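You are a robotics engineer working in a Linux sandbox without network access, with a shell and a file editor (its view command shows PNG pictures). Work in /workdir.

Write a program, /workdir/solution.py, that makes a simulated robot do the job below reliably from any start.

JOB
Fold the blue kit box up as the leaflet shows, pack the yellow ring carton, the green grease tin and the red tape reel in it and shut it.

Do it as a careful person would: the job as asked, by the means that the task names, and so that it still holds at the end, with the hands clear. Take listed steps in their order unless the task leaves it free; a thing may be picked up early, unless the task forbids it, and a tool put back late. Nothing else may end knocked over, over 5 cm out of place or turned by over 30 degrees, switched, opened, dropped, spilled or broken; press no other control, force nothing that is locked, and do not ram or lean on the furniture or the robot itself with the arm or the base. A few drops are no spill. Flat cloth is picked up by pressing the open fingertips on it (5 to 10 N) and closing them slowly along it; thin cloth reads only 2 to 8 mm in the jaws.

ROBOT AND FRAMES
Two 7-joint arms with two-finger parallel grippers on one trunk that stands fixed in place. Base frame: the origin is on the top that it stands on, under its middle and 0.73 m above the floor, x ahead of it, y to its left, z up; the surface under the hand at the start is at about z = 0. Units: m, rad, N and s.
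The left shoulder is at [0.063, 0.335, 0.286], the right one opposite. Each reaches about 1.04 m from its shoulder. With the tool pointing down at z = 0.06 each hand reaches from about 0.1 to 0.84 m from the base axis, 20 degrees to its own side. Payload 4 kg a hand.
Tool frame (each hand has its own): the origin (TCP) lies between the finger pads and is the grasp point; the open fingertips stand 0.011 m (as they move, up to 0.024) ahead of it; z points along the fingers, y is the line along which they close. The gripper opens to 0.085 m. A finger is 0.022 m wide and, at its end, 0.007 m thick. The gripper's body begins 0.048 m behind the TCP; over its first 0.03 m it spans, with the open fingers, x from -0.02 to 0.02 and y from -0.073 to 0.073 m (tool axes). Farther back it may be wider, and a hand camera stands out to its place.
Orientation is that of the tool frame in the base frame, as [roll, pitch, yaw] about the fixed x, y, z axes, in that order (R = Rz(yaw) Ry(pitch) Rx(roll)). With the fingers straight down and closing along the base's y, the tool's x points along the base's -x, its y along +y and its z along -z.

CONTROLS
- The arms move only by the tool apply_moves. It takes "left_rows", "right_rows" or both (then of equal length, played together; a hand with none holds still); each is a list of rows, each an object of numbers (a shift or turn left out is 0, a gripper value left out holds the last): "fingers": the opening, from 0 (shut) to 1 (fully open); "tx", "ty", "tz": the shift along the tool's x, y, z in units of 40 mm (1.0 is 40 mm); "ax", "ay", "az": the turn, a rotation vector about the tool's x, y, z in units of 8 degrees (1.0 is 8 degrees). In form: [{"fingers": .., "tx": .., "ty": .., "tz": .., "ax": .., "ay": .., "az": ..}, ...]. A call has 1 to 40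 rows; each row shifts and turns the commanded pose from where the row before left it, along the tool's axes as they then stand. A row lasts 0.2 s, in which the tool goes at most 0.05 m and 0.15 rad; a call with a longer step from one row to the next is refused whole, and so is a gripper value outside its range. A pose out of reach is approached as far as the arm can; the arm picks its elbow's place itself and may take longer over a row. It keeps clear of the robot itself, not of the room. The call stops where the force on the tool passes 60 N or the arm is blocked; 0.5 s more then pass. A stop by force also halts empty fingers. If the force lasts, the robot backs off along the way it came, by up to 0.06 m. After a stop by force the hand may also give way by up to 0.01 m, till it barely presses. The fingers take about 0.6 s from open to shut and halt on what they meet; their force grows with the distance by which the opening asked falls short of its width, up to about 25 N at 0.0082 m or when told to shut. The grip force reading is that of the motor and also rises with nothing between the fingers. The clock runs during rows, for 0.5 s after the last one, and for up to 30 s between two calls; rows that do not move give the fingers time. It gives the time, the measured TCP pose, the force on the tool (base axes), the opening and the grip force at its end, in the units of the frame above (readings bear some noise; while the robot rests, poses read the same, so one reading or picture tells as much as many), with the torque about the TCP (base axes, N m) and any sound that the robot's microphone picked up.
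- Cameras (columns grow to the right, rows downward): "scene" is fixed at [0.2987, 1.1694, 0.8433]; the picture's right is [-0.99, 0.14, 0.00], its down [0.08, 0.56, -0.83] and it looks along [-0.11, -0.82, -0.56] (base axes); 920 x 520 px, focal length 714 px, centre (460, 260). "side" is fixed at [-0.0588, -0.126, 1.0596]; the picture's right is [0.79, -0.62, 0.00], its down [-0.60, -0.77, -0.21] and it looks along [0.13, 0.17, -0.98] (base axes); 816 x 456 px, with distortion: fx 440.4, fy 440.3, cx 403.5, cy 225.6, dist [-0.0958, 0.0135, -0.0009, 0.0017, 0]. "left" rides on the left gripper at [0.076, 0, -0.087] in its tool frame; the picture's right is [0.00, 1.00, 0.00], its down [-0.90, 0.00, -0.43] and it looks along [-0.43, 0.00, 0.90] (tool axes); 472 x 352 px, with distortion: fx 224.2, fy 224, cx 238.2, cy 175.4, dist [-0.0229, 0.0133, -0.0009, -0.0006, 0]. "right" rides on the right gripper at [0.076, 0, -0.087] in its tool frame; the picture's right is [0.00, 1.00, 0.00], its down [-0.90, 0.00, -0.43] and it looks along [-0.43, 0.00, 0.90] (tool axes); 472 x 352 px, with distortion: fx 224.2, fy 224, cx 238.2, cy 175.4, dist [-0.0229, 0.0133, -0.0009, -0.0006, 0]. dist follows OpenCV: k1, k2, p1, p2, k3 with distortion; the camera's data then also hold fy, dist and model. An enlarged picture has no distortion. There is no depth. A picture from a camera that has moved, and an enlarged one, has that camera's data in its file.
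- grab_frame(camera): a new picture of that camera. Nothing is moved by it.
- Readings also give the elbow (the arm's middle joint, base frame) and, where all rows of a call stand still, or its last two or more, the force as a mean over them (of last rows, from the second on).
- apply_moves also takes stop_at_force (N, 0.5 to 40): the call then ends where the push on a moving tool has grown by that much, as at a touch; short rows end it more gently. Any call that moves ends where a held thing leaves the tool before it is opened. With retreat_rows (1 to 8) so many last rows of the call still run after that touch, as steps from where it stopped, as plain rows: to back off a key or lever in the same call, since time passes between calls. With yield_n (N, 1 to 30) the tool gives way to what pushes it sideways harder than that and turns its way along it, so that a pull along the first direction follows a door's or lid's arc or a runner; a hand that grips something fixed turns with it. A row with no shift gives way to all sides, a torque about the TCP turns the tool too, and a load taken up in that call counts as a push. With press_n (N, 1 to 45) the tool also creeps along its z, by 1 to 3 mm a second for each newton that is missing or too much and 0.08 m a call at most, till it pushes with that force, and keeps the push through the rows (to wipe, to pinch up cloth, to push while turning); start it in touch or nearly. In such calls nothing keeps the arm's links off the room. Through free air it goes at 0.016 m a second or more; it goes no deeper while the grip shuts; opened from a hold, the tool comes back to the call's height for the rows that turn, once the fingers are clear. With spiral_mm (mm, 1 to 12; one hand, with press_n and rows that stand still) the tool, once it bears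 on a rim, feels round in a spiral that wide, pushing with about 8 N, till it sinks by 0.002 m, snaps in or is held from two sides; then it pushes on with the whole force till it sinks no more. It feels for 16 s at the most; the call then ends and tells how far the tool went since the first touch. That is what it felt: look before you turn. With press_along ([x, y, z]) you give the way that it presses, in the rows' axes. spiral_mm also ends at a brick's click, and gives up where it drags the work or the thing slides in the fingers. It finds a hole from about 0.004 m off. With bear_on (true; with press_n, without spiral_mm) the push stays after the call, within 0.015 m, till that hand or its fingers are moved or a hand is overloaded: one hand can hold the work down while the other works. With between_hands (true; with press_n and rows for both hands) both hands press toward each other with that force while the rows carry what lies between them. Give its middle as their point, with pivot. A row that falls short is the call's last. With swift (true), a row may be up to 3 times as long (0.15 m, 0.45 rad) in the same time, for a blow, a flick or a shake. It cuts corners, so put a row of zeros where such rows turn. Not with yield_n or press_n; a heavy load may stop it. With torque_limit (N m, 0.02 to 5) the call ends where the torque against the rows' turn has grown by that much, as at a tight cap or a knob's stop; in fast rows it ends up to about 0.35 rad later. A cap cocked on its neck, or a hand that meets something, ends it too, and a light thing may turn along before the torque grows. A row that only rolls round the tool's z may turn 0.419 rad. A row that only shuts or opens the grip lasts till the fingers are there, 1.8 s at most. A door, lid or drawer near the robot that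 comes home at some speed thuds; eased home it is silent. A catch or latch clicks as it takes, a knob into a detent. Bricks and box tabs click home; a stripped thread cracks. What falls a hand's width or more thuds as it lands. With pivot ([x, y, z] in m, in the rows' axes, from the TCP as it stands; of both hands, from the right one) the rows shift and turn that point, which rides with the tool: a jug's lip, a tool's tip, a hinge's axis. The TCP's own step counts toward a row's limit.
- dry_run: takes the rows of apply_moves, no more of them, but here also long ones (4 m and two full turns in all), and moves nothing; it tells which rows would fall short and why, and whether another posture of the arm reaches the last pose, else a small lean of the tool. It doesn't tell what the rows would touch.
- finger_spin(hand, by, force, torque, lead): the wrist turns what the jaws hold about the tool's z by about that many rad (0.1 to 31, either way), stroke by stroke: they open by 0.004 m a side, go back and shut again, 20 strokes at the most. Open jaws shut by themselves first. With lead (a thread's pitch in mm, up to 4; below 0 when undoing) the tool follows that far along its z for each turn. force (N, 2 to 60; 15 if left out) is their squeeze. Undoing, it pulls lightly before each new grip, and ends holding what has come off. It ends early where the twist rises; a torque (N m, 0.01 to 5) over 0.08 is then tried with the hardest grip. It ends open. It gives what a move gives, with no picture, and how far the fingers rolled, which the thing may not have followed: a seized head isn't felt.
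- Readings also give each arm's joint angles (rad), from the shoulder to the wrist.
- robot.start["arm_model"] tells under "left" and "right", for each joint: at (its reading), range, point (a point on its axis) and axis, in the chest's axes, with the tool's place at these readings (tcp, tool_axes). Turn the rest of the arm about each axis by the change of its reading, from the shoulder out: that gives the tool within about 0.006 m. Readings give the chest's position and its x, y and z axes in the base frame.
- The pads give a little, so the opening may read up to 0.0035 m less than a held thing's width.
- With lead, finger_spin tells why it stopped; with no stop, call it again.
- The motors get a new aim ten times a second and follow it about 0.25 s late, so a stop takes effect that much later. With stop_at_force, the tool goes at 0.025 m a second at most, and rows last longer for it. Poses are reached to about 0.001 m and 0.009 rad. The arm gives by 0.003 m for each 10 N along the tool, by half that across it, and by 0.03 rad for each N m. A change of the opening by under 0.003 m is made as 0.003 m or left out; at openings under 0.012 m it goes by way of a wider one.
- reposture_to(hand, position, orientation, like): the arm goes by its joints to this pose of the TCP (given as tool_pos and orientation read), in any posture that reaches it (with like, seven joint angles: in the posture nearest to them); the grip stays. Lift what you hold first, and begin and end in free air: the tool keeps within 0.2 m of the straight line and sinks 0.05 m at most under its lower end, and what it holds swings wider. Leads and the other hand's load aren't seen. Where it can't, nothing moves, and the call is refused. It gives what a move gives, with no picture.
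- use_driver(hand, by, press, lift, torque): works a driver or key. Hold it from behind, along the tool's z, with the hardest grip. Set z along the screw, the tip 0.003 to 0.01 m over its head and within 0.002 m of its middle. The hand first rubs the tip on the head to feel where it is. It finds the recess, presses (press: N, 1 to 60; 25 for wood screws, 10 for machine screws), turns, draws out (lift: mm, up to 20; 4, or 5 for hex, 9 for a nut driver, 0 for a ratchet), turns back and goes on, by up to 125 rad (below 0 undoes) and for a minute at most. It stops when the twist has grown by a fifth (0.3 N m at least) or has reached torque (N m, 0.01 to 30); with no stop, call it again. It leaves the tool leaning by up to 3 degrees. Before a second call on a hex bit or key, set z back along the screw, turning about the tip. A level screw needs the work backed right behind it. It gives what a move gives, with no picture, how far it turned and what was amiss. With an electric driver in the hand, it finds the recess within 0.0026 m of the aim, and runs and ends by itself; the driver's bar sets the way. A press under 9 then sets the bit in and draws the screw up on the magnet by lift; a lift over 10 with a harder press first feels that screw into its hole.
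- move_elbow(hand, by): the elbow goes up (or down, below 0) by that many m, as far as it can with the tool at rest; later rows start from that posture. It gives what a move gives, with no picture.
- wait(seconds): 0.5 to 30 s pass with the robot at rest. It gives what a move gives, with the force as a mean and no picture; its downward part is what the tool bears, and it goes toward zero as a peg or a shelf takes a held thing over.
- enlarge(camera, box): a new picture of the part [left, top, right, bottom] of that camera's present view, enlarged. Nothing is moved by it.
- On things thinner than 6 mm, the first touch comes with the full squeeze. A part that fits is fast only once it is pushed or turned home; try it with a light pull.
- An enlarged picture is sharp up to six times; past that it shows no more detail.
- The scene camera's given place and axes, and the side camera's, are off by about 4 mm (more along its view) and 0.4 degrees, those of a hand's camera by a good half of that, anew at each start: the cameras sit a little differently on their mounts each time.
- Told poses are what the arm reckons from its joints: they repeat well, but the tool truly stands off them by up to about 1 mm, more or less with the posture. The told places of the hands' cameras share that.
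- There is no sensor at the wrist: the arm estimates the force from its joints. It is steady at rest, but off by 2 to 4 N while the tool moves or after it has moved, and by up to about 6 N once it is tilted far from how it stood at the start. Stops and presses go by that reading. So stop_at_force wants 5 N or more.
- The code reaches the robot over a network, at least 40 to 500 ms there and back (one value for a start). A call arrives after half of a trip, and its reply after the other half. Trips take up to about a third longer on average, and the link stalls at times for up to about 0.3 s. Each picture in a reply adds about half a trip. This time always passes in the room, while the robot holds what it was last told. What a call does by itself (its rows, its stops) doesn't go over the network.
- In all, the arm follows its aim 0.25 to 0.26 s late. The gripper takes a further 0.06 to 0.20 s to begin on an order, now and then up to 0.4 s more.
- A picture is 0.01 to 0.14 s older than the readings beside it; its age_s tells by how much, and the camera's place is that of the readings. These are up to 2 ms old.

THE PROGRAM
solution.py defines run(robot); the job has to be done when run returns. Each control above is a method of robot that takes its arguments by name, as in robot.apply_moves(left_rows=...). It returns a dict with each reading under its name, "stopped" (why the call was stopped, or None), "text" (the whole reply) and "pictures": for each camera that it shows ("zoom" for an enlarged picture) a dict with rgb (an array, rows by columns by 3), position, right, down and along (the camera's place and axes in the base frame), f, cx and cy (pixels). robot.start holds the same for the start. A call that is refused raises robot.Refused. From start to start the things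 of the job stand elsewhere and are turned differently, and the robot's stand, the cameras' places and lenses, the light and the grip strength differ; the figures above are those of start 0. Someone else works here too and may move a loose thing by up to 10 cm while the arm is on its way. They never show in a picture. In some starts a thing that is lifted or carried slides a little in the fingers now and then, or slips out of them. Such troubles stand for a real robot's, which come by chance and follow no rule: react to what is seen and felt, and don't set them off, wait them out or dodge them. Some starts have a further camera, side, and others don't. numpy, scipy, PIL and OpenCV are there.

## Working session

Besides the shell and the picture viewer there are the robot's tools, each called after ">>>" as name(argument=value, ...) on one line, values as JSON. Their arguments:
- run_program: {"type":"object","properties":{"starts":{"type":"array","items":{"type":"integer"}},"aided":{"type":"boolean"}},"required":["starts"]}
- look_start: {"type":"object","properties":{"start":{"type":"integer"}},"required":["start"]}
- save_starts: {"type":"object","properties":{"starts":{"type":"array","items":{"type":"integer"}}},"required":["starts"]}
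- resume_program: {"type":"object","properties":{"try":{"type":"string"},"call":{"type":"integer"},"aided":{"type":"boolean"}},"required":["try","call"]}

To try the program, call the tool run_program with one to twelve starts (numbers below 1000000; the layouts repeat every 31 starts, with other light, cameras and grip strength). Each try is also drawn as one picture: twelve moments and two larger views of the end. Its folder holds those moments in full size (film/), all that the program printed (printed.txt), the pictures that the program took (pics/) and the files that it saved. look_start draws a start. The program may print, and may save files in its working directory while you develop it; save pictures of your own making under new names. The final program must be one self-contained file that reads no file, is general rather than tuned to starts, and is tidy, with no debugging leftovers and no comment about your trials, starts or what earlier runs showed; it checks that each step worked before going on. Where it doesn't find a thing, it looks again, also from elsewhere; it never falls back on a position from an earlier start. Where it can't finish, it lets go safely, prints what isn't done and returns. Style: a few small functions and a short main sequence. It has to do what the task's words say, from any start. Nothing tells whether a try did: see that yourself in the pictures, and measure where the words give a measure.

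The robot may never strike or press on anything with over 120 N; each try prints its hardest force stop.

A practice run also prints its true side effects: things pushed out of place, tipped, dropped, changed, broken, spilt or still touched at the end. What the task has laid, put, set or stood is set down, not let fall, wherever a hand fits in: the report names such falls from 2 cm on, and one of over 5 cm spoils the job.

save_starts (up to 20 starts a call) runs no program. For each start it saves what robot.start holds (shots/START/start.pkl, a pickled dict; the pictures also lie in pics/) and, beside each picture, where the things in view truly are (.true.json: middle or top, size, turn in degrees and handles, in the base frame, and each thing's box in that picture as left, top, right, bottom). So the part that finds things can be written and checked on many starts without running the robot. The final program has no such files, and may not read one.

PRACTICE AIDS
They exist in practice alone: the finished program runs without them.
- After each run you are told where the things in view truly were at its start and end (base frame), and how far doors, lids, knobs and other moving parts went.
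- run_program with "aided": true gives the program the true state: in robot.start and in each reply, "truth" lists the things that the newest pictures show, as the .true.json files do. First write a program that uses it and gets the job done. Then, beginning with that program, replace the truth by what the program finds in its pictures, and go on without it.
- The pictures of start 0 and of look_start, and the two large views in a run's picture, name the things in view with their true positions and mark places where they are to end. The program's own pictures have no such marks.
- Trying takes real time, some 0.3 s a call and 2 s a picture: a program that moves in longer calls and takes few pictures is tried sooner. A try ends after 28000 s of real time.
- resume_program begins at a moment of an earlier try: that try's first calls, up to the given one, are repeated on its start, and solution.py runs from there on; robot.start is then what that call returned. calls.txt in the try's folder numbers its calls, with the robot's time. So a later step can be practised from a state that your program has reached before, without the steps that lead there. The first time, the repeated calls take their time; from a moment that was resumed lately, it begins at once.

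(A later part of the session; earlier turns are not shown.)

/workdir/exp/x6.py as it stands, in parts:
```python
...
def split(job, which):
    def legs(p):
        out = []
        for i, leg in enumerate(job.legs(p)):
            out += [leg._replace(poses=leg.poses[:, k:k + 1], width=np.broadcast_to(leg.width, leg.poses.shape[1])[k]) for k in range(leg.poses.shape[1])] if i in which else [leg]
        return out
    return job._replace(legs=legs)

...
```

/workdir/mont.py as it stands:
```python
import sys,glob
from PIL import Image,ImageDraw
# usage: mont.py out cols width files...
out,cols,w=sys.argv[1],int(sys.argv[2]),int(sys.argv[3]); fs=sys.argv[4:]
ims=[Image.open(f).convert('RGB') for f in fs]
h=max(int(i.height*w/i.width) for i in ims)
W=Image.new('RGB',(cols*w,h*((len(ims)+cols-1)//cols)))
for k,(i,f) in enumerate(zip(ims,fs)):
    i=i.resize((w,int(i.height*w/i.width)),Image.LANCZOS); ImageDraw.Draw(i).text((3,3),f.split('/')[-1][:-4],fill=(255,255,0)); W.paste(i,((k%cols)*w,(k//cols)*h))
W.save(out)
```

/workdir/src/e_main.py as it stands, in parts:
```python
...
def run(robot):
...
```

```bash
cd /workdir && sed -n 1,215p src/c_motion.py
```

```text
# ---------------------------------------------------------------- moving the arms

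FAST, ROW_TIME = 45, 0.2
Step = namedtuple("Step", "poses widths speed")


def blend(a, b, share):
    """The pose that lies this share of the way from a to b."""
    pose = shift(*(a[:3, 3] + share * (b[:3, 3] - a[:3, 3])))
    twist = Rotation.from_matrix(a[:3, :3].T @ b[:3, :3]).as_rotvec()
    pose[:3, :3] = a[:3, :3] @ Rotation.from_rotvec(share * twist).as_matrix()
    return pose


def apart(a, b):
    """Distance and angle between two poses."""
    return length(a[:3, 3] - b[:3, 3]), np.degrees(Rotation.from_matrix(a[:3, :3].T @ b[:3, :3]).magnitude())


class Arms:
    """The robot's two arms, with the poses and openings that they were last told."""

    def __init__(self, robot):
        self.robot, self.readings, self.clicks = robot, robot.start, 0
        self.pose = {side: self.measured(side) for side in HANDS}
        self.width = {side: min(self.opening(side), OPEN) for side in HANDS}

    def call(self, control, **arguments):
        reply = getattr(self.robot, control)(**arguments)
        self.clicks += "".join(re.findall(r"heard: .*", reply["text"])).count("click")
        self.readings = {**self.readings, **reply}
        return reply

    def reading(self, side, name):
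        return np.array(self.readings[f"{HANDS[side]}_{name}"])

    def opening(self, side):
        return 1000 * float(self.reading(side, "opening"))

    def measured(self, side):
        pose = shift(*1000 * self.reading(side, "tool_pos"))
        pose[:3, :3] = Rotation.from_euler("xyz", self.reading(side, "orientation")).as_matrix()
        return pose

    def balls(self, side):
        tool = self.measured(side)[None]
        middles, radii = arm_balls(tool, self.opening(side), side, joints(tool, side))
        return middles[0], radii

    def rows_for(self, steps):
        """The steps cut up into rows short enough for their speed."""
        rows, poses, widths = [], self.pose, self.width
        for step in steps:
            ahead, wider = {**poses, **step.poses}, {**widths, **step.widths}
            spans = np.array([apart(poses[side], ahead[side]) for side in HANDS]) / (step.speed, 8)
            count = max(1, int(np.ceil(spans.max() - 1e-6)))
            rows += [Step({side: blend(poses[side], ahead[side], share) for side in HANDS},
                          {side: widths[side] + share * (wider[side] - widths[side]) for side in HANDS},
                          step.speed) for share in np.arange(1, count + 1) / count]
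            poses, widths = ahead, wider
        return rows

    def order(self, row, side):
        move = inverse(self.pose[side]) @ row.poses[side]
        twist = np.degrees(Rotation.from_matrix(move[:3, :3]).as_rotvec())
        order = dict(zip(("tx", "ty", "tz", "ax", "ay", "az"), np.r_[move[:3, 3] / 40, twist / 8].tolist()))
        order["fingers"] = float(np.clip(row.widths[side] / OPEN, 0, 1))
        self.pose[side], self.width[side] = row.poses[side], row.widths[side]
        return order

    def play(self, steps, carrying=False, **limits):
        """Go through the steps. Card that leaves the fingers counts only while carrying."""
        self.pose, self.width = dict(self.pose), dict(self.width)
        rows = self.rows_for(steps)
        while rows:
            orders = {name + "_rows": [self.order(row, side) for row in rows[:40]]
                      for side, name in HANDS.items()}
            stopped = self.call("apply_moves", **orders, **limits)["stopped"]
            if not stopped:
                rows = rows[40:]
                continue
            self.pose = {side: self.measured(side) for side in HANDS}
            row = re.search(r"row (\d+)", stopped)
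            if carrying or "left the tool" not in stopped:
                self.width = {side: width if carrying or width <= 12 else self.opening(side)
                              for side, width in self.width.items()}
                raise Trouble(stopped)
            rows = self.rows_for(rows[int(row.group(1)) if row else 40:])

    def raise_elbow(self, side, pose):
        """Take up this pose, close to the present one, with the elbow straight up."""
        azimuth, stoop, bend, twist, nod, roll = np.radians(joints(pose, side)).tolist()
        try:
            self.call("reposture_to", hand=HANDS[side], position=(pose[:3, 3] / 1000).tolist(),
                      orientation=Rotation.from_matrix(pose[:3, :3]).as_euler("xyz").tolist(),
                      like=[-side * azimuth, stoop, 0.0, bend, side * twist, nod, side * roll])
            self.pose[side] = pose
        except self.robot.Refused:
            self.call("move_elbow", hand=HANDS[side], by=0.2)

    def fell_short(self, tolerance):
        """Whether a hand is not where it was sent. The robot then goes on from where it is."""
        short = [side for side in HANDS if np.max(np.multiply(apart(self.pose[side], self.measured(side)), (1, 2)))
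                 > tolerance]
        if short:
            self.call("wait", seconds=0.5)
            self.pose = {**self.pose, **{side: self.measured(side) for side in short}}
        return bool(short)

    def settle(self):
        """In free air: make up for rows that fell short and for an elbow that has wandered."""
        goals = dict(self.pose)
        if self.fell_short(4):
            self.play([Step(goals, {}, FAST)])
        for side, goal in goals.items():
            if length(1000 * self.reading(side, "elbow") - elbow_place(joints(goal, side), side)) > 45:
                self.raise_elbow(side, goal)

    def cruise(self, steps, carrying):
        """Go a long way through free air, in pieces, since the elbows wander as the arms move."""
        for piece in np.array_split(np.arange(len(steps)), len(steps) // 11 + 1):
            self.play([steps[i] for i in piece], carrying)
            self.settle()

    def get_ready(self):
        self.play([Step({side: shift(z=max(0, 320 - pose[2, 3])) @ pose
                         for side, pose in self.pose.items()}, {}, FAST)])
        for side in HANDS:
            angles = joints(self.pose[side], side)
            angles[5] = np.clip(side * np.degrees(self.reading(side, "joint angles")[6]), -130, 130)
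            self.raise_elbow(side, tool_pose(angles, side))


# ---------------------------------------------------------------- what the robot knows

TABLE_MIDDLE = 250, 0, 0


class World:
    """The arms, the room, the box (x, y, yaw and hinge angles) and the items, as last seen."""

    def __init__(self, robot):
        self.robot, self.arms = robot, Arms(robot)
        self.mounts = {camera: shift() for camera in robot.start["pictures"]}
        self.fixed_cameras = [camera for camera in self.mounts if camera not in HANDS.values()]
        self.box = np.r_[TABLE_MIDDLE, np.zeros(len(HINGES))]
        self.items, self.packed, self.tries, self.locked, self.lid_home = {}, [], Counter(), False, False
        self.room, self.worker, self.held, self.sought, self.idle_force = None, LEFT, None, None, None

    @property
    def frame(self):
        return place(*self.box[:3])

    @property
    def angles(self):
        return dict(zip(HINGES, self.box[3:]))

    def expect(self, angles, frame=None):
        self.box = with_angles(self.box, angles)
        if frame is not None:
            self.box[:3] = spot_of(frame)

    def put(self, name, pose):
        self.items[name] = spot_of(inverse(self.frame) @ pose if name in self.packed else pose)

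    def item_pose(self, name):
        """An item's pose in the room. Packed items are kept in the box's frame."""
        pose = place(*self.items[name][:3])
        return self.frame @ shift(z=CARD) @ pose if name in self.packed else pose

    def picture(self, camera, reply=None):
        reply = reply or self.arms.call("grab_frame", camera=camera)
        balls = tuple(map(np.concatenate, zip(*map(self.arms.balls, HANDS))))
        return Picture(camera, reply["pictures"][camera], self.mounts[camera], balls)

    def pictures(self, cameras=HANDS.values()):
        return [self.picture(camera) for camera in cameras]


# ---------------------------------------------------------------- planning

WORKER, HELPER = 1, -1
HOVER, NEAR, COMFORT, FREE_WAY = 75, 9, 15, None
Leg = namedtuple("Leg", "role blocks poses width speed pause force_limit", defaults=[ROW_TIME, None])
Job = namedtuple("Job", "name ranges legs taste held card", defaults=[None, None])
Job.__doc__ = """Work for one or both hands, with the ranges of what is free to choose about it.

legs(p) lists the moves in the box's frame, each with the blocks that it has to clear, and
between them the checks to make. taste(p) is the cost of straying from the easiest way, held
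names an item that is moved, and card holds points through which the card swings."""
ELBOW_PLAY = np.r_[np.zeros(HAND_BALLS + 2), 10, 20, 30, 48, 38, 25, 15]


def room_slack(world, tool, side, angles, balls):
    """What the joints, the room and the table top leave to spare; the elbow likes more than the rest."""
    middles, radii = balls
    gaps = world.room.gap(middles) - radii - ELBOW_PLAY - 10
    return [joint_slack(tool, side, angles), gaps.min(-1), 0.4 * gaps[..., HAND_BALLS + 4:].min(-1),
            (middles[..., FINGER_BALLS:, 2] - radii[FINGER_BALLS:]).min(-1) - 10]


def tracks(legs):
    """For each role its poses, openings and blocks, and which of them holds at each moment."""
    legs = [leg for leg in legs if isinstance(leg, Leg)]
    roles = np.concatenate([[leg.role] * leg.poses.shape[1] for leg in legs])
    count = max(len(leg.poses) for leg in legs)
    result = {}
    for role in sorted(set(roles), reverse=True):
        own = [leg for leg in legs if leg.role == role]
        result[role] = SimpleNamespace(
            poses=np.concatenate([np.broadcast_to(leg.poses, (count, *leg.poses.shape[1:])) for leg in own], 1),
            widths=np.concatenate([np.broadcast_to(leg.width, leg.poses.shape[1]) for leg in own]),
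            blocks=[leg.blocks for leg in own for _ in range(leg.poses.shape[1])],
```

```bash
cd /workdir && python - <<'EOF'
import pickle,glob
L=pickle.load(open('runs/127_start229/log.pkl','rb'))
pics=sorted(glob.glob('runs/127_start229/pics/*.png'),key=lambda s:int(s.split('/')[-1].split('_')[0]))
print(len(pics),len(L['pics']))
off=len(pics)-len(L['pics'])
fs=[]
for i,p in enumerate(L['pics']):
    if 640<p['time']<733: print(i,p['camera'],round(p['time'],1),pics[i+off].split('/')[-1],p['data']['position']); fs.append(pics[i+off])
for l in L['looks']:
    t=L['pics'][l['pics'][0]]['time']
    if 640<t<733: print(round(t),l['kind'],l.get('name'),l['ok'],l['pics'], l['fit'][:3] if l['kind']=='box' else l['fit'][:2,3], (l['true'][:3] if l['kind']=='box' else l['true'] and l['true']['centre']))
import subprocess; subprocess.run(['python','mont.py','m.png','4','400']+fs[:16])
EOF
```

```text
119 119
88 left 644.0 352_left.png [ 0.2711 -0.1817  0.3357]
89 right 644.0 353_right.png [ 0.3534 -0.3577  0.1621]
90 right 651.8 357_right.png [ 0.5409 -0.7322  0.1634]
91 left 667.9 366_left.png [ 0.2775 -0.17    0.2817]
92 right 667.9 367_right.png [ 0.3428 -0.2943  0.1659]
93 left 671.1 371_left.png [ 0.2775 -0.17    0.2817]
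94 right 671.1 372_right.png [ 0.3428 -0.2943  0.1658]
95 left 685.5 377_left.png [ 0.3312 -0.1237  0.2167]
96 right 685.5 378_right.png [ 0.2493 -0.488   0.2846]
97 left 685.5 379_left.png [ 0.331  -0.1237  0.2164]
98 right 685.5 380_right.png [ 0.2491 -0.4881  0.2844]
99 left 704.8 390_left.png [ 0.2947 -0.2546  0.3499]
100 right 704.8 391_right.png [ 0.3035 -0.7006  0.1643]
101 left 719.2 399_left.png [ 0.1511 -0.2356  0.2408]
102 right 719.2 400_right.png [ 0.4547 -0.3267  0.2741]
103 left 719.2 401_left.png [ 0.1512 -0.2355  0.2407]
104 right 719.2 402_right.png [ 0.4547 -0.3267  0.2742]
105 left 719.2 403_left.png [ 0.1512 -0.2355  0.2406]
106 right 719.2 404_right.png [ 0.4547 -0.3267  0.2742]
107 left 731.3 409_left.png [ 0.4161 -0.432   0.2349]
108 right 731.3 410_right.png [ 0.2671 -0.7472  0.2895]
109 scene 731.3 411_scene.png [ 0.2182 -0.9777  0.8779]
110 side 731.3 412_side.png [ 0.6357 -0.3964  1.0205]
644 box None 0.7313432835820896 [88, 89] [ 288.02030235 -307.51870849 -129.43707013] [ 289. -307. -129.]
644 item grease tin True [88, 89] [ 281.45605477 -272.86147609] [0.283, -0.274, 0.012]
652 item tape reel True [90] [ 453.11316453 -687.54942639] [0.452, -0.687, 0.009]
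668 box None None [91, 92] [ 288.02030235 -307.51870849 -129.43707013] [ 289. -307. -129.]
671 box None None [93, 94] [ 288.02030235 -307.51870849 -129.43707013] [ 289. -307. -129.]
686 box None 0.9445945945945946 [97, 98] [ 288.89197587 -306.551765   -129.41305105] [ 289. -307. -129.]
705 box None 0.8975609756097561 [99, 100] [ 289.43506662 -306.98395133 -129.41759686] [ 289. -307. -129.]
719 box None 0.9284552845528455 [103, 104] [ 288.7249408  -307.79564822 -129.4323195 ] [ 289. -307. -129.]
719 item tape reel False [103, 104] [ 373.76812226 -654.89594895] [0.249, -0.328, 0.012]
719 item tape reel False [105, 106] [ 373.76812226 -654.89594895] [0.249, -0.328, 0.012]
731 item tape reel True [107, 108, 109, 110] [ 251.04837326 -330.97776597] [0.249, -0.328, 0.012]
```

View /workdir/m.png

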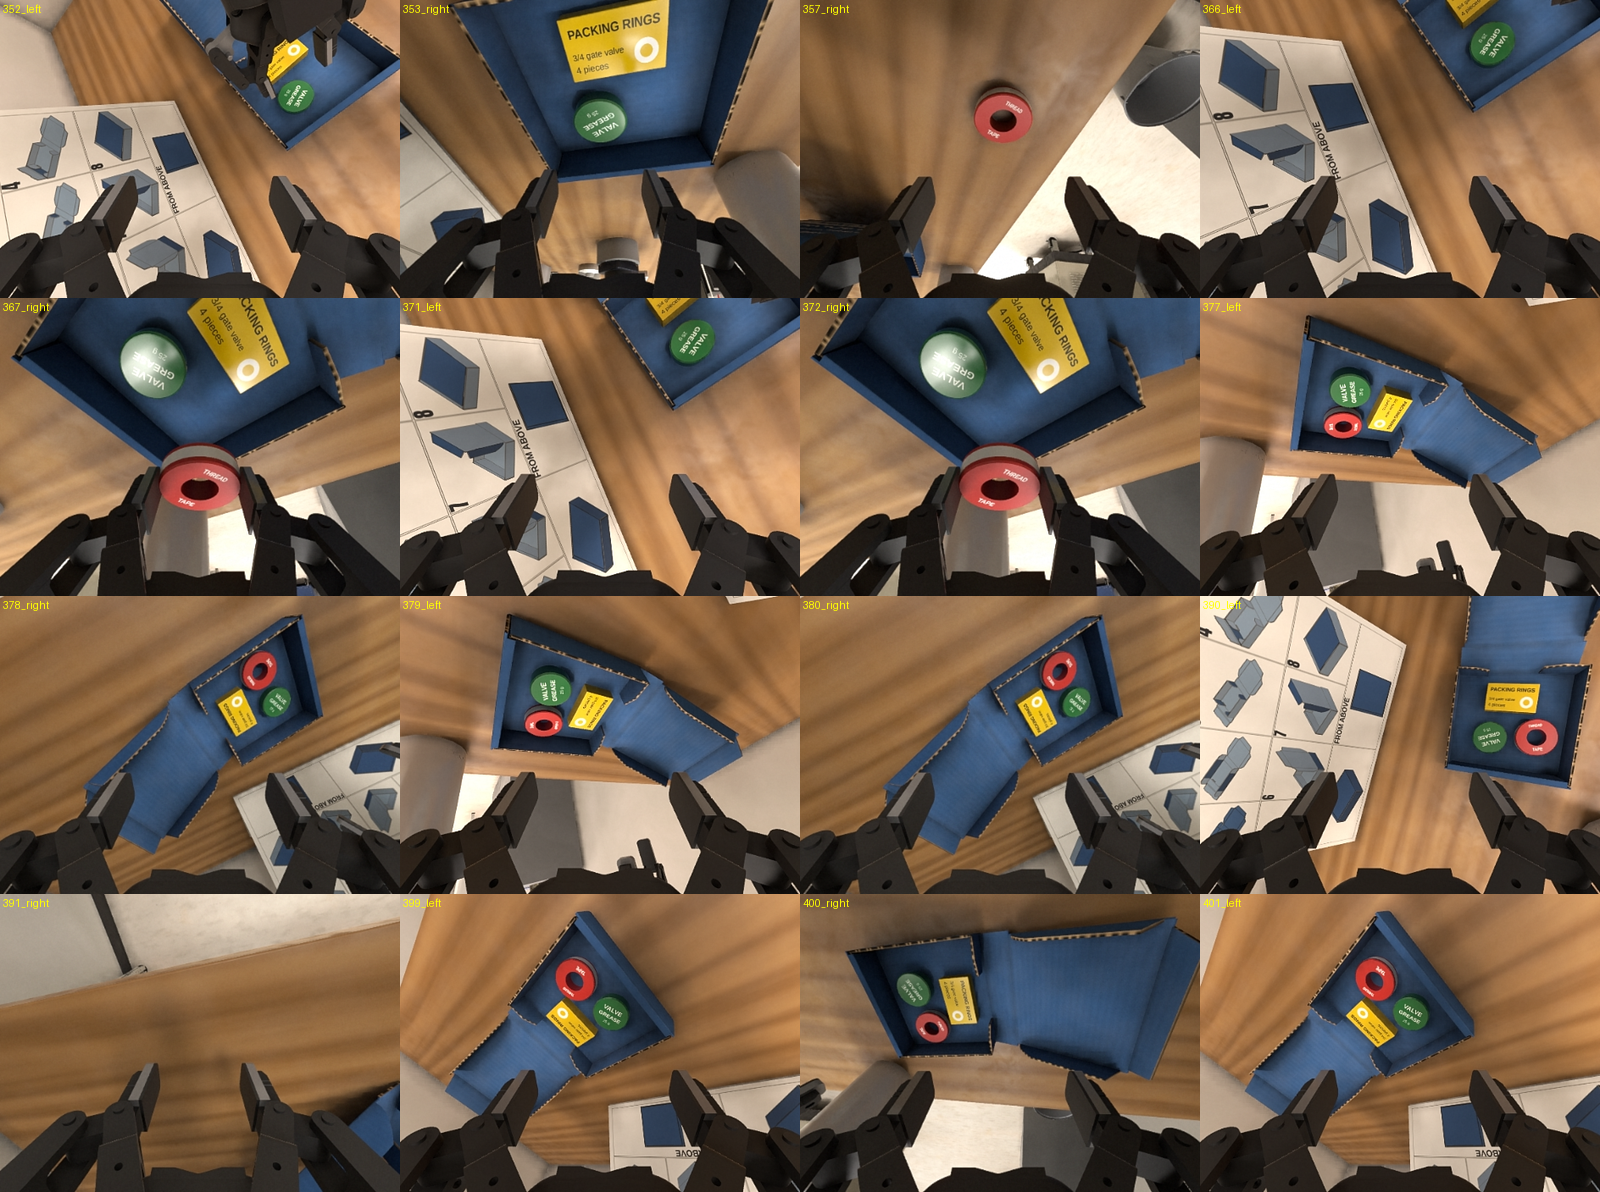

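```bash
cd /workdir && sed -n 215,520p src/c_motion.py
```

```text
            blocks=[leg.blocks for leg in own for _ in range(leg.poses.shape[1])],
            at=np.maximum(np.cumsum(roles == role) - 1, 0))
    return result


def key_moments(legs, count=9):
    """A few moments that lie far apart and so stand for the whole job, and how many it has."""
    ends = np.hstack([apply(track.poses[0, track.at], np.array([(0, 0, 20), (0, 0, -200)])).reshape(-1, 6)
                      for track in tracks(legs).values()])
    moments = [0]
    for _ in range(count - 1):
        moments.append(length(ends[:, None] - ends[moments]).min(1).argmax())
    return sorted(set(moments)), len(ends)


def job_slack(world, job, p, moments=slice(None)):
    """What each candidate leaves to spare: in general, round each loose item, and its way there."""
    slack, way, balls = [], 0, []
    loose = {name: 999 for name in world.items if name not in world.packed and name != job.held}
    for role, track in tracks(job.legs(p)).items():
        side = p.side * role
        own, back = np.unique(track.at[moments], return_inverse=True)
        tool = p.frame @ track.poses[:, own]
        angles = joints(tool, side)
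        middles, radii = arm_balls(tool, track.widths[own], side, angles)
        hand = middles[..., :HAND_BALLS, :], radii[:HAND_BALLS]
        in_box = apply(inverse(p.frame), hand[0])
        slack += [spare.min(-1) for spare in room_slack(world, tool, side, angles, (middles, radii))]
        slack += [200 - np.ptp(angles[..., 5], axis=-1),
                  2 * np.min([gap_to_blocks(in_box[:, i], hand[1], track.blocks[k])
                              for i, k in enumerate(own)], 0) - 2]
        for name in loose:
            gap = gap_to_blocks(*hand, [item_block(name, world.item_pose(name))]).min(-1)
            loose[name] = np.minimum(loose[name], gap - 6)
        now = np.where(side > 0, *(joints(world.arms.pose[s], s) for s in HANDS))
        way = way + abs(angles[:, 0] - now).max(-1)
        balls.append((middles[:, back], radii))
    if len(balls) == 2:
        slack.append(gap_between(*balls).min(-1) - 4)
    if job.card is not None:
        card = apply(p.frame[:, 0], job.card)
        slack.append(world.room.gap(card).min(-1) - 6 + 0 * way)
        for name in loose:
            loose[name] = np.minimum(loose[name], gap_to_blocks(card, 0, [item_block(name, world.item_pose(name))]) - 3)
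    return slack, loose, way


NEAR_BY = {"dx": (-300, 300), "dy": (-350, 350), "dyaw": (-70, 70), "bow_x": (-80, 80), "bow_y": (-80, 80)}
ANYWHERE = {"dx": (-450, 450), "dy": (-800, 800), "dyaw": (-180, 180)}
WINDING = {"bow_x": (-250, 250), "bow_y": (-250, 250), "bow_yaw": (-90, 90)}


def box_way(world, p, shares):
    """Frames of the box on its way from where it is to the place in p."""
    return place(*(start + shares * getattr(p, "d" + name) + 4 * shares * (1 - shares) * getattr(p, "bow_" + name, 0)
                   for name, start in zip(("x", "y", "yaw"), world.box)))


def way_slack(world, p):
    """What the box leaves to spare on its way, if p tells one: in general, and round each loose item."""
    outline, stations = box_points(world.angles, 60), 19 if hasattr(p, "bow_yaw") else 7 if hasattr(p, "bow_x") else 2
    points = apply(box_way(world, p, np.linspace(0, 1, stations)), outline)
    slack = []
    for gap in (world.room.floor_gap(points).min(-1) - 5,
                world.room.gap(points[..., outline[:, 2] > 8, :]).min(-1, initial=99) - 10):
        slack += [gap[:, -1], (gap - np.minimum(gap[:, :1] - 20, 0)).min(-1) + 5]
    loose = {}
    for name in set(world.items) - set(world.packed):
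        gap = gap_to_blocks(points * (1, 1, 0), 0, [item_block(name, world.item_pose(name))]) - 20
        loose[name] = (gap[:, 1:] - np.clip(gap[:, :1], -20, 0)).min(-1) + 3
    return slack, loose


def unease(slack, loose):
    """The cost of having so little to spare."""
    slack = np.array(slack)
    return ((4 * np.maximum(-slack, 0) + 0.3 * np.maximum(COMFORT - slack, 0)).sum(0)
            + sum(20 * (gap < 0) + 0.3 * np.clip(10 - gap, 0, 60) for gap in loose.values()))


def way_length(p):
    bow = np.hypot(getattr(p, "bow_x", 0), getattr(p, "bow_y", 0)) + abs(getattr(p, "bow_yaw", 0))
    return np.ravel(0.01 * np.hypot(p.dx, p.dy) + 0.03 * (abs(p.dyaw) + bow))


def judge(world, job, p, moments=slice(None)):
    """Cost and least slack of each candidate, and the slack round each loose item."""
    moving = hasattr(p, "dx")
    p.frame = box_way(world, p, 1.0) if moving else world.frame[None, None]
    slack, loose, way = job_slack(world, job, p, moments)
    cost = np.ravel(job.taste(p)) + 0.012 * way
    if moving:
        more, swept = way_slack(world, p)
        slack += more
        loose = {name: np.minimum(gap, loose.get(name, 999)) for name, gap in swept.items()}
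        cost = cost + way_length(p)
    return cost + unease(slack, loose), np.min(slack, 0), loose


def winding_way(world, target):
    """The best way for the box to a far place, turning either way round."""
    dx, dy, dyaw = (value.item() for value in (target.dx, target.dy, target.dyaw))
    ranges = {"dx": [dx], "dy": [dy], "dyaw": [dyaw, dyaw - 360 * np.sign(dyaw)], **WINDING}
    return one(search(lambda p: unease(*way_slack(world, p)) + way_length(p), ranges, islands=32)[0])


def plan(world, job, places=None, effort=1):
    """The best way to do a job, where the box is or at one of these places; None if there is none.

    The search looks at a few moments only, and takes in more where its result fails at them."""
    ranges = {"side": [LEFT, RIGHT], **job.ranges, **(places or {})}
    typical = one(SimpleNamespace(**{name: max(values) for name, values in ranges.items()}))
    typical.frame = world.frame
    (moments, count), guess = key_moments(job.legs(typical)), None
    for _ in range(4):
        best, cost = search(lambda p: judge(world, job, p, moments)[0], ranges,
                            islands=16 * effort, rounds=18 + 6 * effort, guess=guess)
        choice, guess = one(best), vars(best)
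        if judge(world, job, choice)[0] < cost + 4 or cost > 60:
            break
        moments.append(max(range(count), key=lambda moment: judge(world, job, choice, [*moments, moment])[0]))
    if places is ANYWHERE:
        vars(choice).update(vars(winding_way(world, choice)))
    (choice.cost,), (choice.slack,), loose = judge(world, job, choice)
    choice.in_the_way = [name for name, gap in loose.items() if gap < 0]
    return choice if choice.slack > -2 else None


def route(world, goals, widths):
    """Steps that take the hands to their goals clear of everything; None if none are found."""
    arms = world.arms
    ends = {side: (joints(arms.pose[side], side), joints(goals.get(side, arms.pose[side]), side))
            for side in HANDS}
    blocks = [Block(block.into @ inverse(world.frame), *block[1:]) for block in standing(world.angles)]
    blocks += [item_block(name, world.item_pose(name)) for name in world.items if name != world.held]
    blocks.append(Block(shift(), np.array([2000, 2000, CARD]), 0))
    reach = {"pace": (-1, 1), **{f"{name} {bow} {joint}": (-size, size) for name in HANDS.values()
                                 for bow in (1, 2) for joint, size in enumerate((50, 40, 40, 30, 40, 60))}}

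    def way(p, side, shares):
        start, end = ends[side]
        bows = [np.stack([getattr(p, f"{HANDS[side]} {bow} {j}") for j in range(6)], -1) for bow in (1, 2)]
        s, paced = shares[:, None], (shares + side * p.pace * shares * (1 - shares))[..., None]
        return start + paced * (end - start) + 6.75 * s * (1 - s) * ((1 - s) * bows[0] + s * bows[1])

    def shortfall(p, shares):
        slack, balls = [], []
        for side in HANDS:
            angles = way(p, side, shares)
            tool = tool_pose(angles, side)
            balls.append(arm_balls(tool, max(arms.width[side], widths.get(side, 0)), side, angles))
            load = 22 * (bool(world.held) and side == world.worker) * (np.arange(HAND_BALLS) < 4)
            in_joints, in_room, at_elbow, above_table = room_slack(world, tool, side, angles, balls[-1])
            slack += [in_joints + 20, in_room, at_elbow + 8, above_table]
            slack.append(gap_to_blocks(balls[-1][0][..., :HAND_BALLS, :], balls[-1][1][:HAND_BALLS] + load, blocks))
        slack = np.array(slack + [gap_between(*balls)])
        wanted = np.minimum(slack[..., :1] + 100 * shares, slack[..., -1:] + 100 * (1 - shares))
        least = np.minimum(np.minimum(slack[..., :1], slack[..., -1:]) - 3, 8)
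        return np.maximum(np.minimum(wanted, 22) - slack, 0).max(-1).sum(0), (least - slack).max((0, 2))

    def cost(p):
        uneasy, short = shortfall(p, np.linspace(0, 1, 17))
        if world.held:
            heights = tool_pose(way(p, world.worker, np.linspace(0, 1, 9)), world.worker)[..., 2, 3]
            uneasy += 0.4 * np.maximum(heights - 120, 0).mean(-1)
        return uneasy + 5 * np.maximum(short, 0) + 0.03 * sum(abs(v[:, 0]) for v in vars(p).values())

    straight = dict.fromkeys(reach, 0.0)
    choice = one(SimpleNamespace(**straight))
    for effort in (4, 8, 16, None):
        if cost(choice)[0] < 3 or effort != 4 and shortfall(choice, np.linspace(0, 1, 60))[1][0] <= 1:
            break
        if not effort:
            return None
        choice = one(search(cost, reach, effort, rounds=14 + effort, size=32, guess=straight)[0])
    fine = np.linspace(0, 1, 121)
    poses = {side: tool_pose(way(choice, side, fine)[0], side) for side in HANDS}
    rows = np.cumsum([0] + [1e-6 + max(np.max(np.divide(apart(*poses[side][i:i + 2]), (FAST - 4, 7.2)))
                                       for side in HANDS) for i in range(len(fine) - 1)])
    shares = np.interp(np.linspace(0, rows[-1], int(rows[-1]) + 2)[1:], rows, fine)
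    poses = {side: tool_pose(way(choice, side, shares)[0], side) for side in HANDS}
    return [Step({side: poses[side][i] for side in HANDS}, widths, FAST) for i in range(len(shares))]


def travel(world, goals, widths):
    """Go to the goals, if need be after standing back."""
    world.arms.fell_short(4)
    goals = {**world.arms.pose, **goals}
    for _ in range(4):
        steps = route(world, goals, widths)
        if steps:
            return world.arms.cruise(steps, bool(world.held))
        stand_back(world)
    raise Trouble("no free way for the arms")


def stand_back(world):
    """Take the hands to places where they are high and well apart."""
    job = view_job(world, lambda tools: sum(0.1 * tool[:, 2, 3] + 0.05 * np.minimum(side * tool[:, 1, 3], 330)
                                            - 20 * tool[:, 2, 2] for side, tool in tools.items()))
    choice = plan(world, job)
    steps = choice and route(world, starts(world, job, choice)[0], {})
    world.arms.cruise(steps or [], bool(world.held))


def free_hand(p, role):
    """A hand anywhere above the table, by the values of FREE_HAND."""
    x, y, z, yaw, lean, sway = (getattr(p, f"{name}{role}") for name in FREE_HAND)
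    return inverse(p.frame) @ shift(x, y, z) @ turn(Z, yaw) @ aim(0, lean, sway)


FREE_HAND = {"x": (-100, 750), "y": (-750, 750), "z": (90, 380), "yaw": (-200, 200),
             "lean": (-45, 30), "sway": (-25, 25)}


def free_ranges(*roles):
    return {f"{name}{role}": span for role in roles for name, span in FREE_HAND.items()}


def in_view(tool, points, reach):
    """How well, from 0 to 1, the hand's camera sees each point above its fingers."""
    x, y, z = np.moveaxis(apply(inverse(tool @ HAND_CAMERA), points), -1, 0)
    outside = np.max([abs(x) - 0.9 * z, y - 0.2 * z, -y - 0.68 * z, length(np.stack([x, y, z], -1)) - reach], 0)
    return 1 / (1 + np.maximum(outside, 0) / 40)


def view_job(world, worth):
    """Both hands go where their cameras see most; worth rates their poses in the room."""
    blocks = [Block(into, half + 25, 0) for into, half, _ in standing(world.angles)]
    return Job("look round", {"side": [LEFT], **free_ranges(WORKER, HELPER)},
               lambda p: [Leg(role, blocks, free_hand(p, role), OPEN, FAST) for role in (WORKER, HELPER)],
               lambda p: -worth({role: (p.frame @ free_hand(p, role))[:, 0] for role in (LEFT, RIGHT)}))


def starts(world, job, choice):
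    """The poses and openings with which the hands begin a job."""
    hands = {int(choice.side[0, 0]) * role: track for role, track in tracks(job.legs(choice)).items()}
    return ({side: world.frame @ track.poses[0, 0] for side, track in hands.items()},
            {side: track.widths[0] for side, track in hands.items()})


def look_from(world, worth):
    job = view_job(world, worth)
    choice = plan(world, job)
    if choice:
        with suppress(Trouble):
            travel(world, *starts(world, job, choice))
    return world.pictures()


def find_blank(world, seen):
    """Find the flat blank, and by it how the hand cameras really sit. Tells whether that is sure."""
    guess = rough_place(seen, np.r_[TABLE_MIDDLE, world.box[3:]], 550, 200)
    flipped = spot_of(place(*guess[:3]) @ shift(y=138) @ turn(Z, 180))
    close = [picture for picture in seen if picture.camera in HANDS.values()]
    fit = max((fit_box(close, rough_place(seen, np.r_[spot, guess[3:]], 50, 15))
               for spot in (guess[:3], flipped, world.box[:3])), key=lambda fit: fit.share)
    world.box[:3] = fit.values[:3] if fit.share > 0.3 else guess[:3]
    if len(close) < 8:
        return False
    values, mounts = fit_borders(close, world.box, np.r_[20, 20, 5, np.full(len(HINGES), 0.01)], list(HANDS.values()))
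    _, found = agreement(close, values)
    sure = found.sum() > max(0.7 * len(found), 300)
    if sure:
        world.box, world.mounts = values, {**world.mounts, **mounts}
    return sure


def survey_worth(world, tools, earlier, hints, blank_reach):
    """The worth of the hands' poses for seeing unknown table, these hints and the blank from new sides."""
    def best_view(points, reach):
        return np.max([in_view(tool, points, reach) for tool in tools.values()], 0)

    cells = world.room.unknown(world.frame[:3, 3], 600 if blank_reach else 1000)
    views = sum(in_view(tool, cells, 750) == 1 for poses in earlier for tool in poses.values())
    value = (best_view(cells, 750) * 0.5 ** (1 + 2 * views)).sum(-1) + 25 * best_view(hints, 330).sum(-1)
    outline = apply(world.frame, box_points(world.angles, 90))
    for side, tool in tools.items():
        value += 40 * bool(blank_reach) * in_view(tool, outline, blank_reach).mean(-1)
        value -= 12 * sum(tool[:, :2, 0] @ poses[side][:2, 0] for poses in earlier)
    return value + 0.1 * np.minimum(tools[LEFT][:, 1, 3] - tools[RIGHT][:, 1, 3], 300)


def survey(world):
    """Look round until the table is mapped and the blank and the items are found."""
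    seen = fresh = [world.picture(camera, world.robot.start) for camera in world.mounts]
    world.arms.get_ready()
    doubts, earlier, sure = dict.fromkeys(ITEMS, np.inf), [], False
    for count in range(12):
        for name in ITEMS:
            for sighting in sightings(fresh, name)[:1]:
                if sighting.doubt < doubts[name]:
                    world.items[name], doubts[name] = sighting[:3], sighting.doubt
        sure = sure or find_blank(world, seen[-16:])
        world.room = Room(seen, world.frame, world.items.values())
        if sure and max(doubts.values()) < 8:
            break
        hints = np.reshape([(*world.items[name][:2], 0) for name in world.items if doubts[name] > 8], (-1, 3))
        fresh = look_from(world, partial(survey_worth, world, earlier=earlier, hints=hints,
                                         blank_reach=0 if sure else 450 - 40 * (count % 3)))
        fresh += world.pictures(world.fixed_cameras)
        seen, earlier = seen + fresh, earlier + [dict(world.arms.pose)]
    missing = ["kit box"] * (not sure) + [name for name in ITEMS if name not in world.items]
    if missing:
        raise Trouble("could not find the " + ", the ".join(missing))
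```

```bash
cd /workdir && sed -n 1,235p src/b_vision.py
```

```text
# ---------------------------------------------------------------- pictures

class Picture:
    """An undistorted picture, sorted by colour, with the place of its camera."""

    def __init__(self, camera, data, mount, robot_balls):
        self.camera, self.robot_balls = camera, robot_balls
        self.told = shift(*np.multiply(data["position"], 1000))
        axes = np.transpose([data["right"], data["down"], data["along"]])
        self.told[:3, :3] = Rotation.from_matrix(axes).as_matrix()
        self.pose = self.told @ mount
        self.focal = np.array([data["f"], data.get("fy", data["f"])])
        self.centre = np.array([data["cx"], data["cy"]]) - 0.5
        lens = np.eye(3)
        lens[:2, :2], lens[:2, 2] = np.diag(self.focal), self.centre
        rgb = cv2.undistort(np.ascontiguousarray(data["rgb"]), lens,
                            np.array(data.get("dist", np.zeros(5)), float)).astype(np.float32)
        self.size, self.rgb = np.array(rgb.shape[1::-1]), cv2.GaussianBlur(rgb, (0, 0), 0.8)
        self.sort_colours()

    def sort_colours(self):
        """The wood of the table serves as the white balance."""
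        logs = np.log(self.rgb + 8)
        red, blue = logs[..., 0] - logs[..., 1], logs[..., 2] - logs[..., 1]
        wood = (red - blue > 0.5) & (abs(red + 0.7 * blue) < 0.3)
        cast = 0.07, -0.11
        if wood.mean() > 0.05:
            wood &= red - blue > np.median((red - blue)[wood])
            cast = np.median(red[wood]) - 0.255, np.median(blue[wood]) + 0.37
        red, blue = red - cast[0], blue - cast[1]
        warmth, tint, lit = red - blue, red + 0.69 * blue, logs.max(-1) > 4
        self.colours = {"blue": warmth < -0.42,
                        "wood": (warmth > 0.28) & (abs(tint) < 0.12) & lit,
                        "surely wood": (warmth > 0.45) & (abs(tint) < 0.12) & lit,
                        "yellow": (tint < -0.13) & (red > -0.1) & (blue < -0.22) & lit,
                        "green": (red < -0.2) & (blue < 0.05),
                        "red": (red > 0.35) & (tint > 0.28) & lit,
                        "glare": (logs.min(-1) > 5) & (warmth < 0.25)}
        self.coolness = -warmth

    @property
    def eye(self):
        return self.pose[:3, 3]

    def project(self, points, pose=None):
        """Pixels of points; those behind the camera land far outside the picture."""
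        local = apply(inverse(self.pose if pose is None else pose), points)
        return local[..., :2] / np.maximum(local[..., 2:], 1e-3) * self.focal + self.centre

    def rays(self, pixels):
        rays = lifted((pixels - self.centre) / self.focal, 1) @ self.pose[:3, :3].T
        return rays / length(rays)[:, None]

    def holds(self, pixels, margin=0):
        return ((pixels >= margin) & (pixels <= self.size - 1 - margin)).all(-1)

    def read(self, image, pixels, order=0):
        return ndimage.map_coordinates(image.astype(np.float32, copy=False),
                                       np.moveaxis(pixels[..., ::-1], -1, 0), order=order)

    def hidden(self, points):
        """Whether the robot stands between the camera and each point."""
        middles, radii = self.robot_balls
        middles, points = middles - self.eye, points - self.eye
        rays = points / length(points)[:, None]
        along = rays @ middles.T
        covered = (middles ** 2).sum(-1) - along ** 2 < (radii + 1) ** 2
        linkage = (self.camera in HANDS.values()) & (rays @ self.pose[:3, :3] @ (0, 1, -0.33) > 0)
        return linkage | (covered & (along > 0) & (length(middles) > radii + 5)
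                          & (along < length(points)[:, None])).any(-1)

    @cached_property
    def votes(self):
        """Rays that miss the robot, each with a vote for (1) or against (-1) blue card."""
        pixels = grid((2, 2), self.size - 2, 2.5).reshape(-1, 3)[:, :2]
        pixels = pixels[~self.hidden(self.eye + 600 * self.rays(pixels))]
        return self.rays(pixels), np.clip(4 * self.read(self.coolness, pixels, 1) - 1, -1, 1)


def from_above(pictures, colour, points):
    """Whether any picture shows this colour at each of the points."""
    return np.any([picture.read(picture.colours[colour], picture.project(points))
                   for picture in pictures], 0)


def grid(low, high, step):
    ticks = [np.arange(a, b, step) for a, b in zip(low, high)]
    return np.stack(np.meshgrid(*ticks, [0.0], indexing="ij"), -1)[..., 0, :]


# ---------------------------------------------------------------- finding the box

Fit = namedtuple("Fit", "values share hits misses")


def prisms():
    """Each panel, and each tab, as (panel, outline, bounding planes, which faces are blue)."""
    shapes = [(name, panel.outline) for name, panel in PANELS.items()]
    shapes += [("inner wall", [(x, -166.5), (x + 34, -166.5), (x + 34, -163.5), (x, -163.5)])
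               for x in (-62, 28)]
    for name, outline in shapes:
        middles, ways = border(outline, 1000)
        normals = ways[:, ::-1] * (1, -1)
        planes = np.r_[np.c_[lifted(normals, 0), -(normals * middles).sum(1)],
                       [(0, 0, -1, 0), (0, 0, 1, -CARD)]]
        joined = [any(cv2.pointPolygonTest(np.float32(other), tuple(point), False) > 0
                      for _, other in shapes) for point in middles + 0.5 * normals]
        yield name, outline, planes, np.array(joined + [True, True])


PRISMS = list(prisms())


def cast_rays(origin, rays, poses, behind=(np.inf, False)):
    """How far each ray goes until it meets one of the panels in poses, and whether it is blue there."""
    depth, blue = (np.full(len(rays), value) for value in behind)
    rays = np.ascontiguousarray(rays.T, np.float32)
    for name, _, planes, blue_faces in PRISMS:
        if name in poses:
            planes = planes @ inverse(poses[name])
            rate = np.float32(planes[:, :3]) @ rays + np.float32(1e-12)
            reach = np.float32(-planes[:, :3] @ origin - planes[:, 3])[:, None] / rate
            entry = np.where(rate < 0, reach, 0)
            first = entry.max(0)
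            hit = first < np.minimum(np.where(rate > 0, reach, np.inf).min(0), depth)
            depth[hit], blue[hit] = first[hit], blue_faces[entry[:, hit].argmax(0)]
    return depth, blue


def edge_marks():
    """Points on the edges of both faces of the flat blank: panel, point and direction."""
    marks = [(list(PANELS).index(name), *point, z, *way, 0) for name, outline, _, _ in PRISMS
             for point, way in zip(*border(outline, 5)) for z in (0, CARD)]
    marks = np.array(marks)
    return marks[:, 0].astype(int), marks[:, 1:4], marks[:, 4:]


MARK_PANEL, MARK_POINT, MARK_WAY = edge_marks()


def box_state(values):
    """Panel poses in the room from x, y, yaw and the hinge angles."""
    values = np.moveaxis(values, -1, 0)
    return {name: place(*values[:3]) @ pose
            for name, pose in folded(dict(zip(HINGES, values[3:]))).items()}


def marks_at(poses, marks, ahead=0):
    stack = np.stack(list(poses.values()), -3)[..., MARK_PANEL[marks], :, :]
    return apply(stack, (MARK_POINT + ahead * MARK_WAY)[marks, None])[..., 0, :]


def blue_borders(picture, poses):
    """The marks at which blue should end in the picture: index, pixel and outward normal."""
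    marks = np.arange(len(MARK_PANEL))
    points = marks_at(poses, marks)
    marks = marks[picture.holds(picture.project(points), 5) & ~picture.hidden(points)]
    pixels, eye = picture.project(points[marks]), picture.eye
    normals = (picture.project(marks_at(poses, marks, 1)) - pixels)[:, ::-1] * (1, -1)
    normals /= length(normals)[:, None] + 1e-9
    depths, blue = zip(*(cast_rays(eye, picture.rays(pixels + s * normals), poses) for s in (-.2, .2, -2, 2)))
    seen = ((blue[0] != blue[1]) & (blue[0] == blue[2]) & (blue[1] == blue[3])
            & (np.minimum(*depths[:2]) > length(points[marks] - eye) - 4))
    return marks[seen], pixels[seen], (normals * np.where(blue[0], 1, -1)[:, None])[seen]


def border_offsets(picture, pixels, normals, reach):
    """How many pixels farther out the blue really ends; NaN where it doesn't within reach."""
    def along(image, steps):
        return picture.read(image, pixels[:, None] + steps[..., None] * normals[:, None], 1)

    steps = np.arange(-reach - 1, reach + 1.1, 0.5)
    blue = along(picture.coolness, steps) > 0.25
    ends = np.where(blue[:, :-1] & ~blue[:, 1:], steps[1:], 99)
    steps = np.take_along_axis(ends, abs(ends).argmin(1)[:, None], 1) + np.arange(-2.5, 2.6, 0.5)
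    change = sum(np.diff(along(picture.rgb[..., channel], steps)) ** 2 for channel in (0, 2)) + 1e-6
    offsets = np.average(steps[:, 1:] - 0.25, 1, change)
    return np.where(abs(offsets) < reach, offsets, np.nan)


def agreement(pictures, values):
    """For each expected bit of border: its panel, and whether the pictures show it there."""
    poses, panels, found = box_state(values), [], []
    for picture in pictures:
        marks, pixels, normals = blue_borders(picture, poses)
        panels.append(MARK_PANEL[marks])
        found.append(np.isfinite(border_offsets(picture, pixels, normals, 2.5)))
    return np.concatenate(panels), np.concatenate(found)


def mount_pose(values):
    x, y, z, a, b, c = np.moveaxis(values, -1, 0)
    return shift(x, y, z) @ turn(X, a) @ turn(Y, b) @ turn(Z, c)


def fit_borders(pictures, values, doubt, cameras=()):
    """Fit the box's values, each within its doubt, and the mounts of the named cameras."""
    count = len(values)
    prior = np.r_[values, np.zeros(6 * len(cameras))]
    doubt = np.r_[doubt, [2.5, 2.5, 2.5, 0.3, 0.3, 0.3] * len(cameras)]
    values = prior.copy()
    for reach in (9, 7, 5, 3, 2, 2):
        nudged = values + 0.01 * np.r_[np.zeros((1, len(values))), np.eye(len(values))]
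        poses = box_state(nudged[:, :count])
        matrix, vector = np.diag(doubt ** -2.0), (prior - values) / doubt ** 2
        for picture in pictures:
            eyes = picture.pose[None]
            if picture.camera in cameras:
                at = count + 6 * cameras.index(picture.camera)
                eyes = picture.told @ mount_pose(nudged[:, at:at + 6])
                picture.pose = eyes[0]
            marks, pixels, normals = blue_borders(picture, {name: p[0] for name, p in poses.items()})
            offsets = border_offsets(picture, pixels, normals, reach)
            slopes = ((picture.project(marks_at(poses, marks), eyes)[1:] - pixels) * normals).sum(-1) / 0.01
            weights = np.nan_to_num(0.5 / (1 + (3 * offsets / reach) ** 2))
            matrix += (slopes * weights) @ slopes.T
            vector += slopes @ (weights * np.nan_to_num(offsets))
        values += np.linalg.solve(matrix, vector)
    return values[:count], dict(zip(cameras, mount_pose(values[count:].reshape(-1, 6))))


def rough_place(pictures, values, reach, twist):
    """The place, within reach and twist of values, at which the box covers most blue."""
    faces = []
    for name, pose in folded(dict(zip(HINGES, values[3:]))).items():
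        points = grid(BOUNDS[name][0, :2] + 4, BOUNDS[name][1, :2], 22).reshape(-1, 3)
        faces.append(apply(pose, points + (0, 0, CARD)))
    faces = np.vstack(faces)
    blues = [cv2.GaussianBlur(np.float32(p.colours["blue"]) - 1.5 * np.float32(p.colours["wood"]),
                              (0, 0), 2) for p in pictures]

    def cost(p):
        points = apply(place(p.x, p.y, p.yaw)[:, 0], faces)
```

```bash
cd /workdir && ls *.py | tr '\n' ' '; echo; ls exp | tr '\n' ' '; echo; head -30 t8.py; python - <<'EOF'
import pickle,glob,numpy as np
sh=[];lost=[]
for f in sorted(glob.glob('runs/12[357]_start*/log.pkl')):
    L=pickle.load(open(f,'rb'))
    for i,l in enumerate(L['looks']):
        if l['kind']=='box':
            d=np.hypot(*(l['true'][:2]-l['prior'][:2]))
            if l['ok']: sh.append((l['ok'],l['job']))
            else: print(f.split('/')[1],i,l['job'],l['pics'],'moved',round(d),l['unsure'][:1])
s=np.array([a for a,b in sh]); print(len(s),[(t,(s<t).sum()) for t in (.62,.65,.7,.75,.8)])
from collections import Counter
print(Counter(b for a,b in sh if a<0.68))
EOF
```

```text
ch.py cl1.py cl2.py cl3.py col.py col2.py ear1.py ear2.py ed.py fake.py final_v1.py geo.py i0.py i1.py i1s.py i2.py il.py layouts.py lib.py map1.py mont.py ov.py pole.py rect.py rm1.py rm2.py rm3.py rm4.py solution.py sv1.py t1.py t2.py t3.py t4.py t5.py t6.py t7.py t8.py t9.py topview.py v1.py v2.py v3.py v4.py v4s.py v5.py v6.py v7.py v8.py v8s.py verify.py vlog.py 
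e1.py e10.py e11.py e12.py e13.py e14.py e15.py e16.py e17.py e18.py e19.py e2.py e20.py e21.py e22.py e23.py e24.py e25.py e26.py e27.py e28.py e29.py e3.py e30.py e31.py e32.py e33.py e34.py e4.py e5.py e6.py e7.py e8.py e9.py half.py r1.py s1.py w.py x0.py x1.py x10.py x11.py x12.py x2.py x3.py x4.py x5.py x6.py x7.py x8.py x9.py y1.py y2.py y3.py z.py z1.py z2.py z3.py z4.py z5.py 
import sys; args=sys.argv[1:]; sys.argv=sys.argv[:1]
exec(open('t4.py').read().replace("if __name__=='__main__':","if 0:"))
import copy
n=int(args[0]); f,w=make(n); out=[]
try:
    for _ in range(30):
        jobs=next_jobs(w)
        if not jobs or jobs[0].name.startswith('shut'): break
        perform(w,*arrange(w,jobs))
except Trouble as e: print(e)
print(' '.join(out)); print(w.box[:3], w.items, w.room.extent, spot_of(w.room.frame))
pickle.dump(dict(box=w.box,items=w.items,packed=w.packed,pose=w.arms.pose),open(f'v/state{n}.pkl','wb'))
job=jobs[0]
for effort in (2,3,4,5):
    t=time.process_time(); c=plan(w,job,moving=True,effort=effort)
    print(effort, round(time.process_time()-t,1), c and {k:round(float(v[0,0])) for k,v in vars(c).items() if np.shape(v)==(1,1)}, c and (round(c.cost),round(c.slack)))
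    if c:
        k=plan(w,carry_job(w,c),effort=effort); print('   carry', k and (round(k.cost),round(k.slack),k.share))
import matplotlib; matplotlib.use('Agg')
123_start167 1 fold the left side [18, 19] moved 0 ['left side']
123_start167 2 fold the left side [18, 19] moved 0 ['left side']
123_start174 1 move the box [18, 19] moved 66 []
123_start177 66 fold the back wall [66, 67] moved 2 []
125_start179 82 set the ring carton aside [83, 84] moved 4 []
125_start196 103 shut the lid [104, 105] moved 164 []
125_start196 104 shut the lid [108, 109] moved 164 []
125_start196 105 shut the lid [108, 109] moved 164 []
125_start196 106 shut the lid [111, 112] moved 164 []
127_start229 89 pack the tape reel [91, 92] moved 1 []
127_start229 90 pack the tape reel [93, 94] moved 1 []
127_start231 0 fold the left side [16, 17] moved 2 []
127_start234 1 move the box [18, 19] moved 66 []
127_start236 1 move the box [18, 19] moved 24 []
1448 [(0.62, np.int64(2)), (0.65, np.int64(3)), (0.7, np.int64(19)), (0.75, np.int64(61)), (0.8, np.int64(138))]
Counter({'pack the tape reel': 2, 'fold the left side': 2, 'pack the grease tin': 2, 'fold the back wall': 1, 'fold the front wall': 1, 'move the box': 1})
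```

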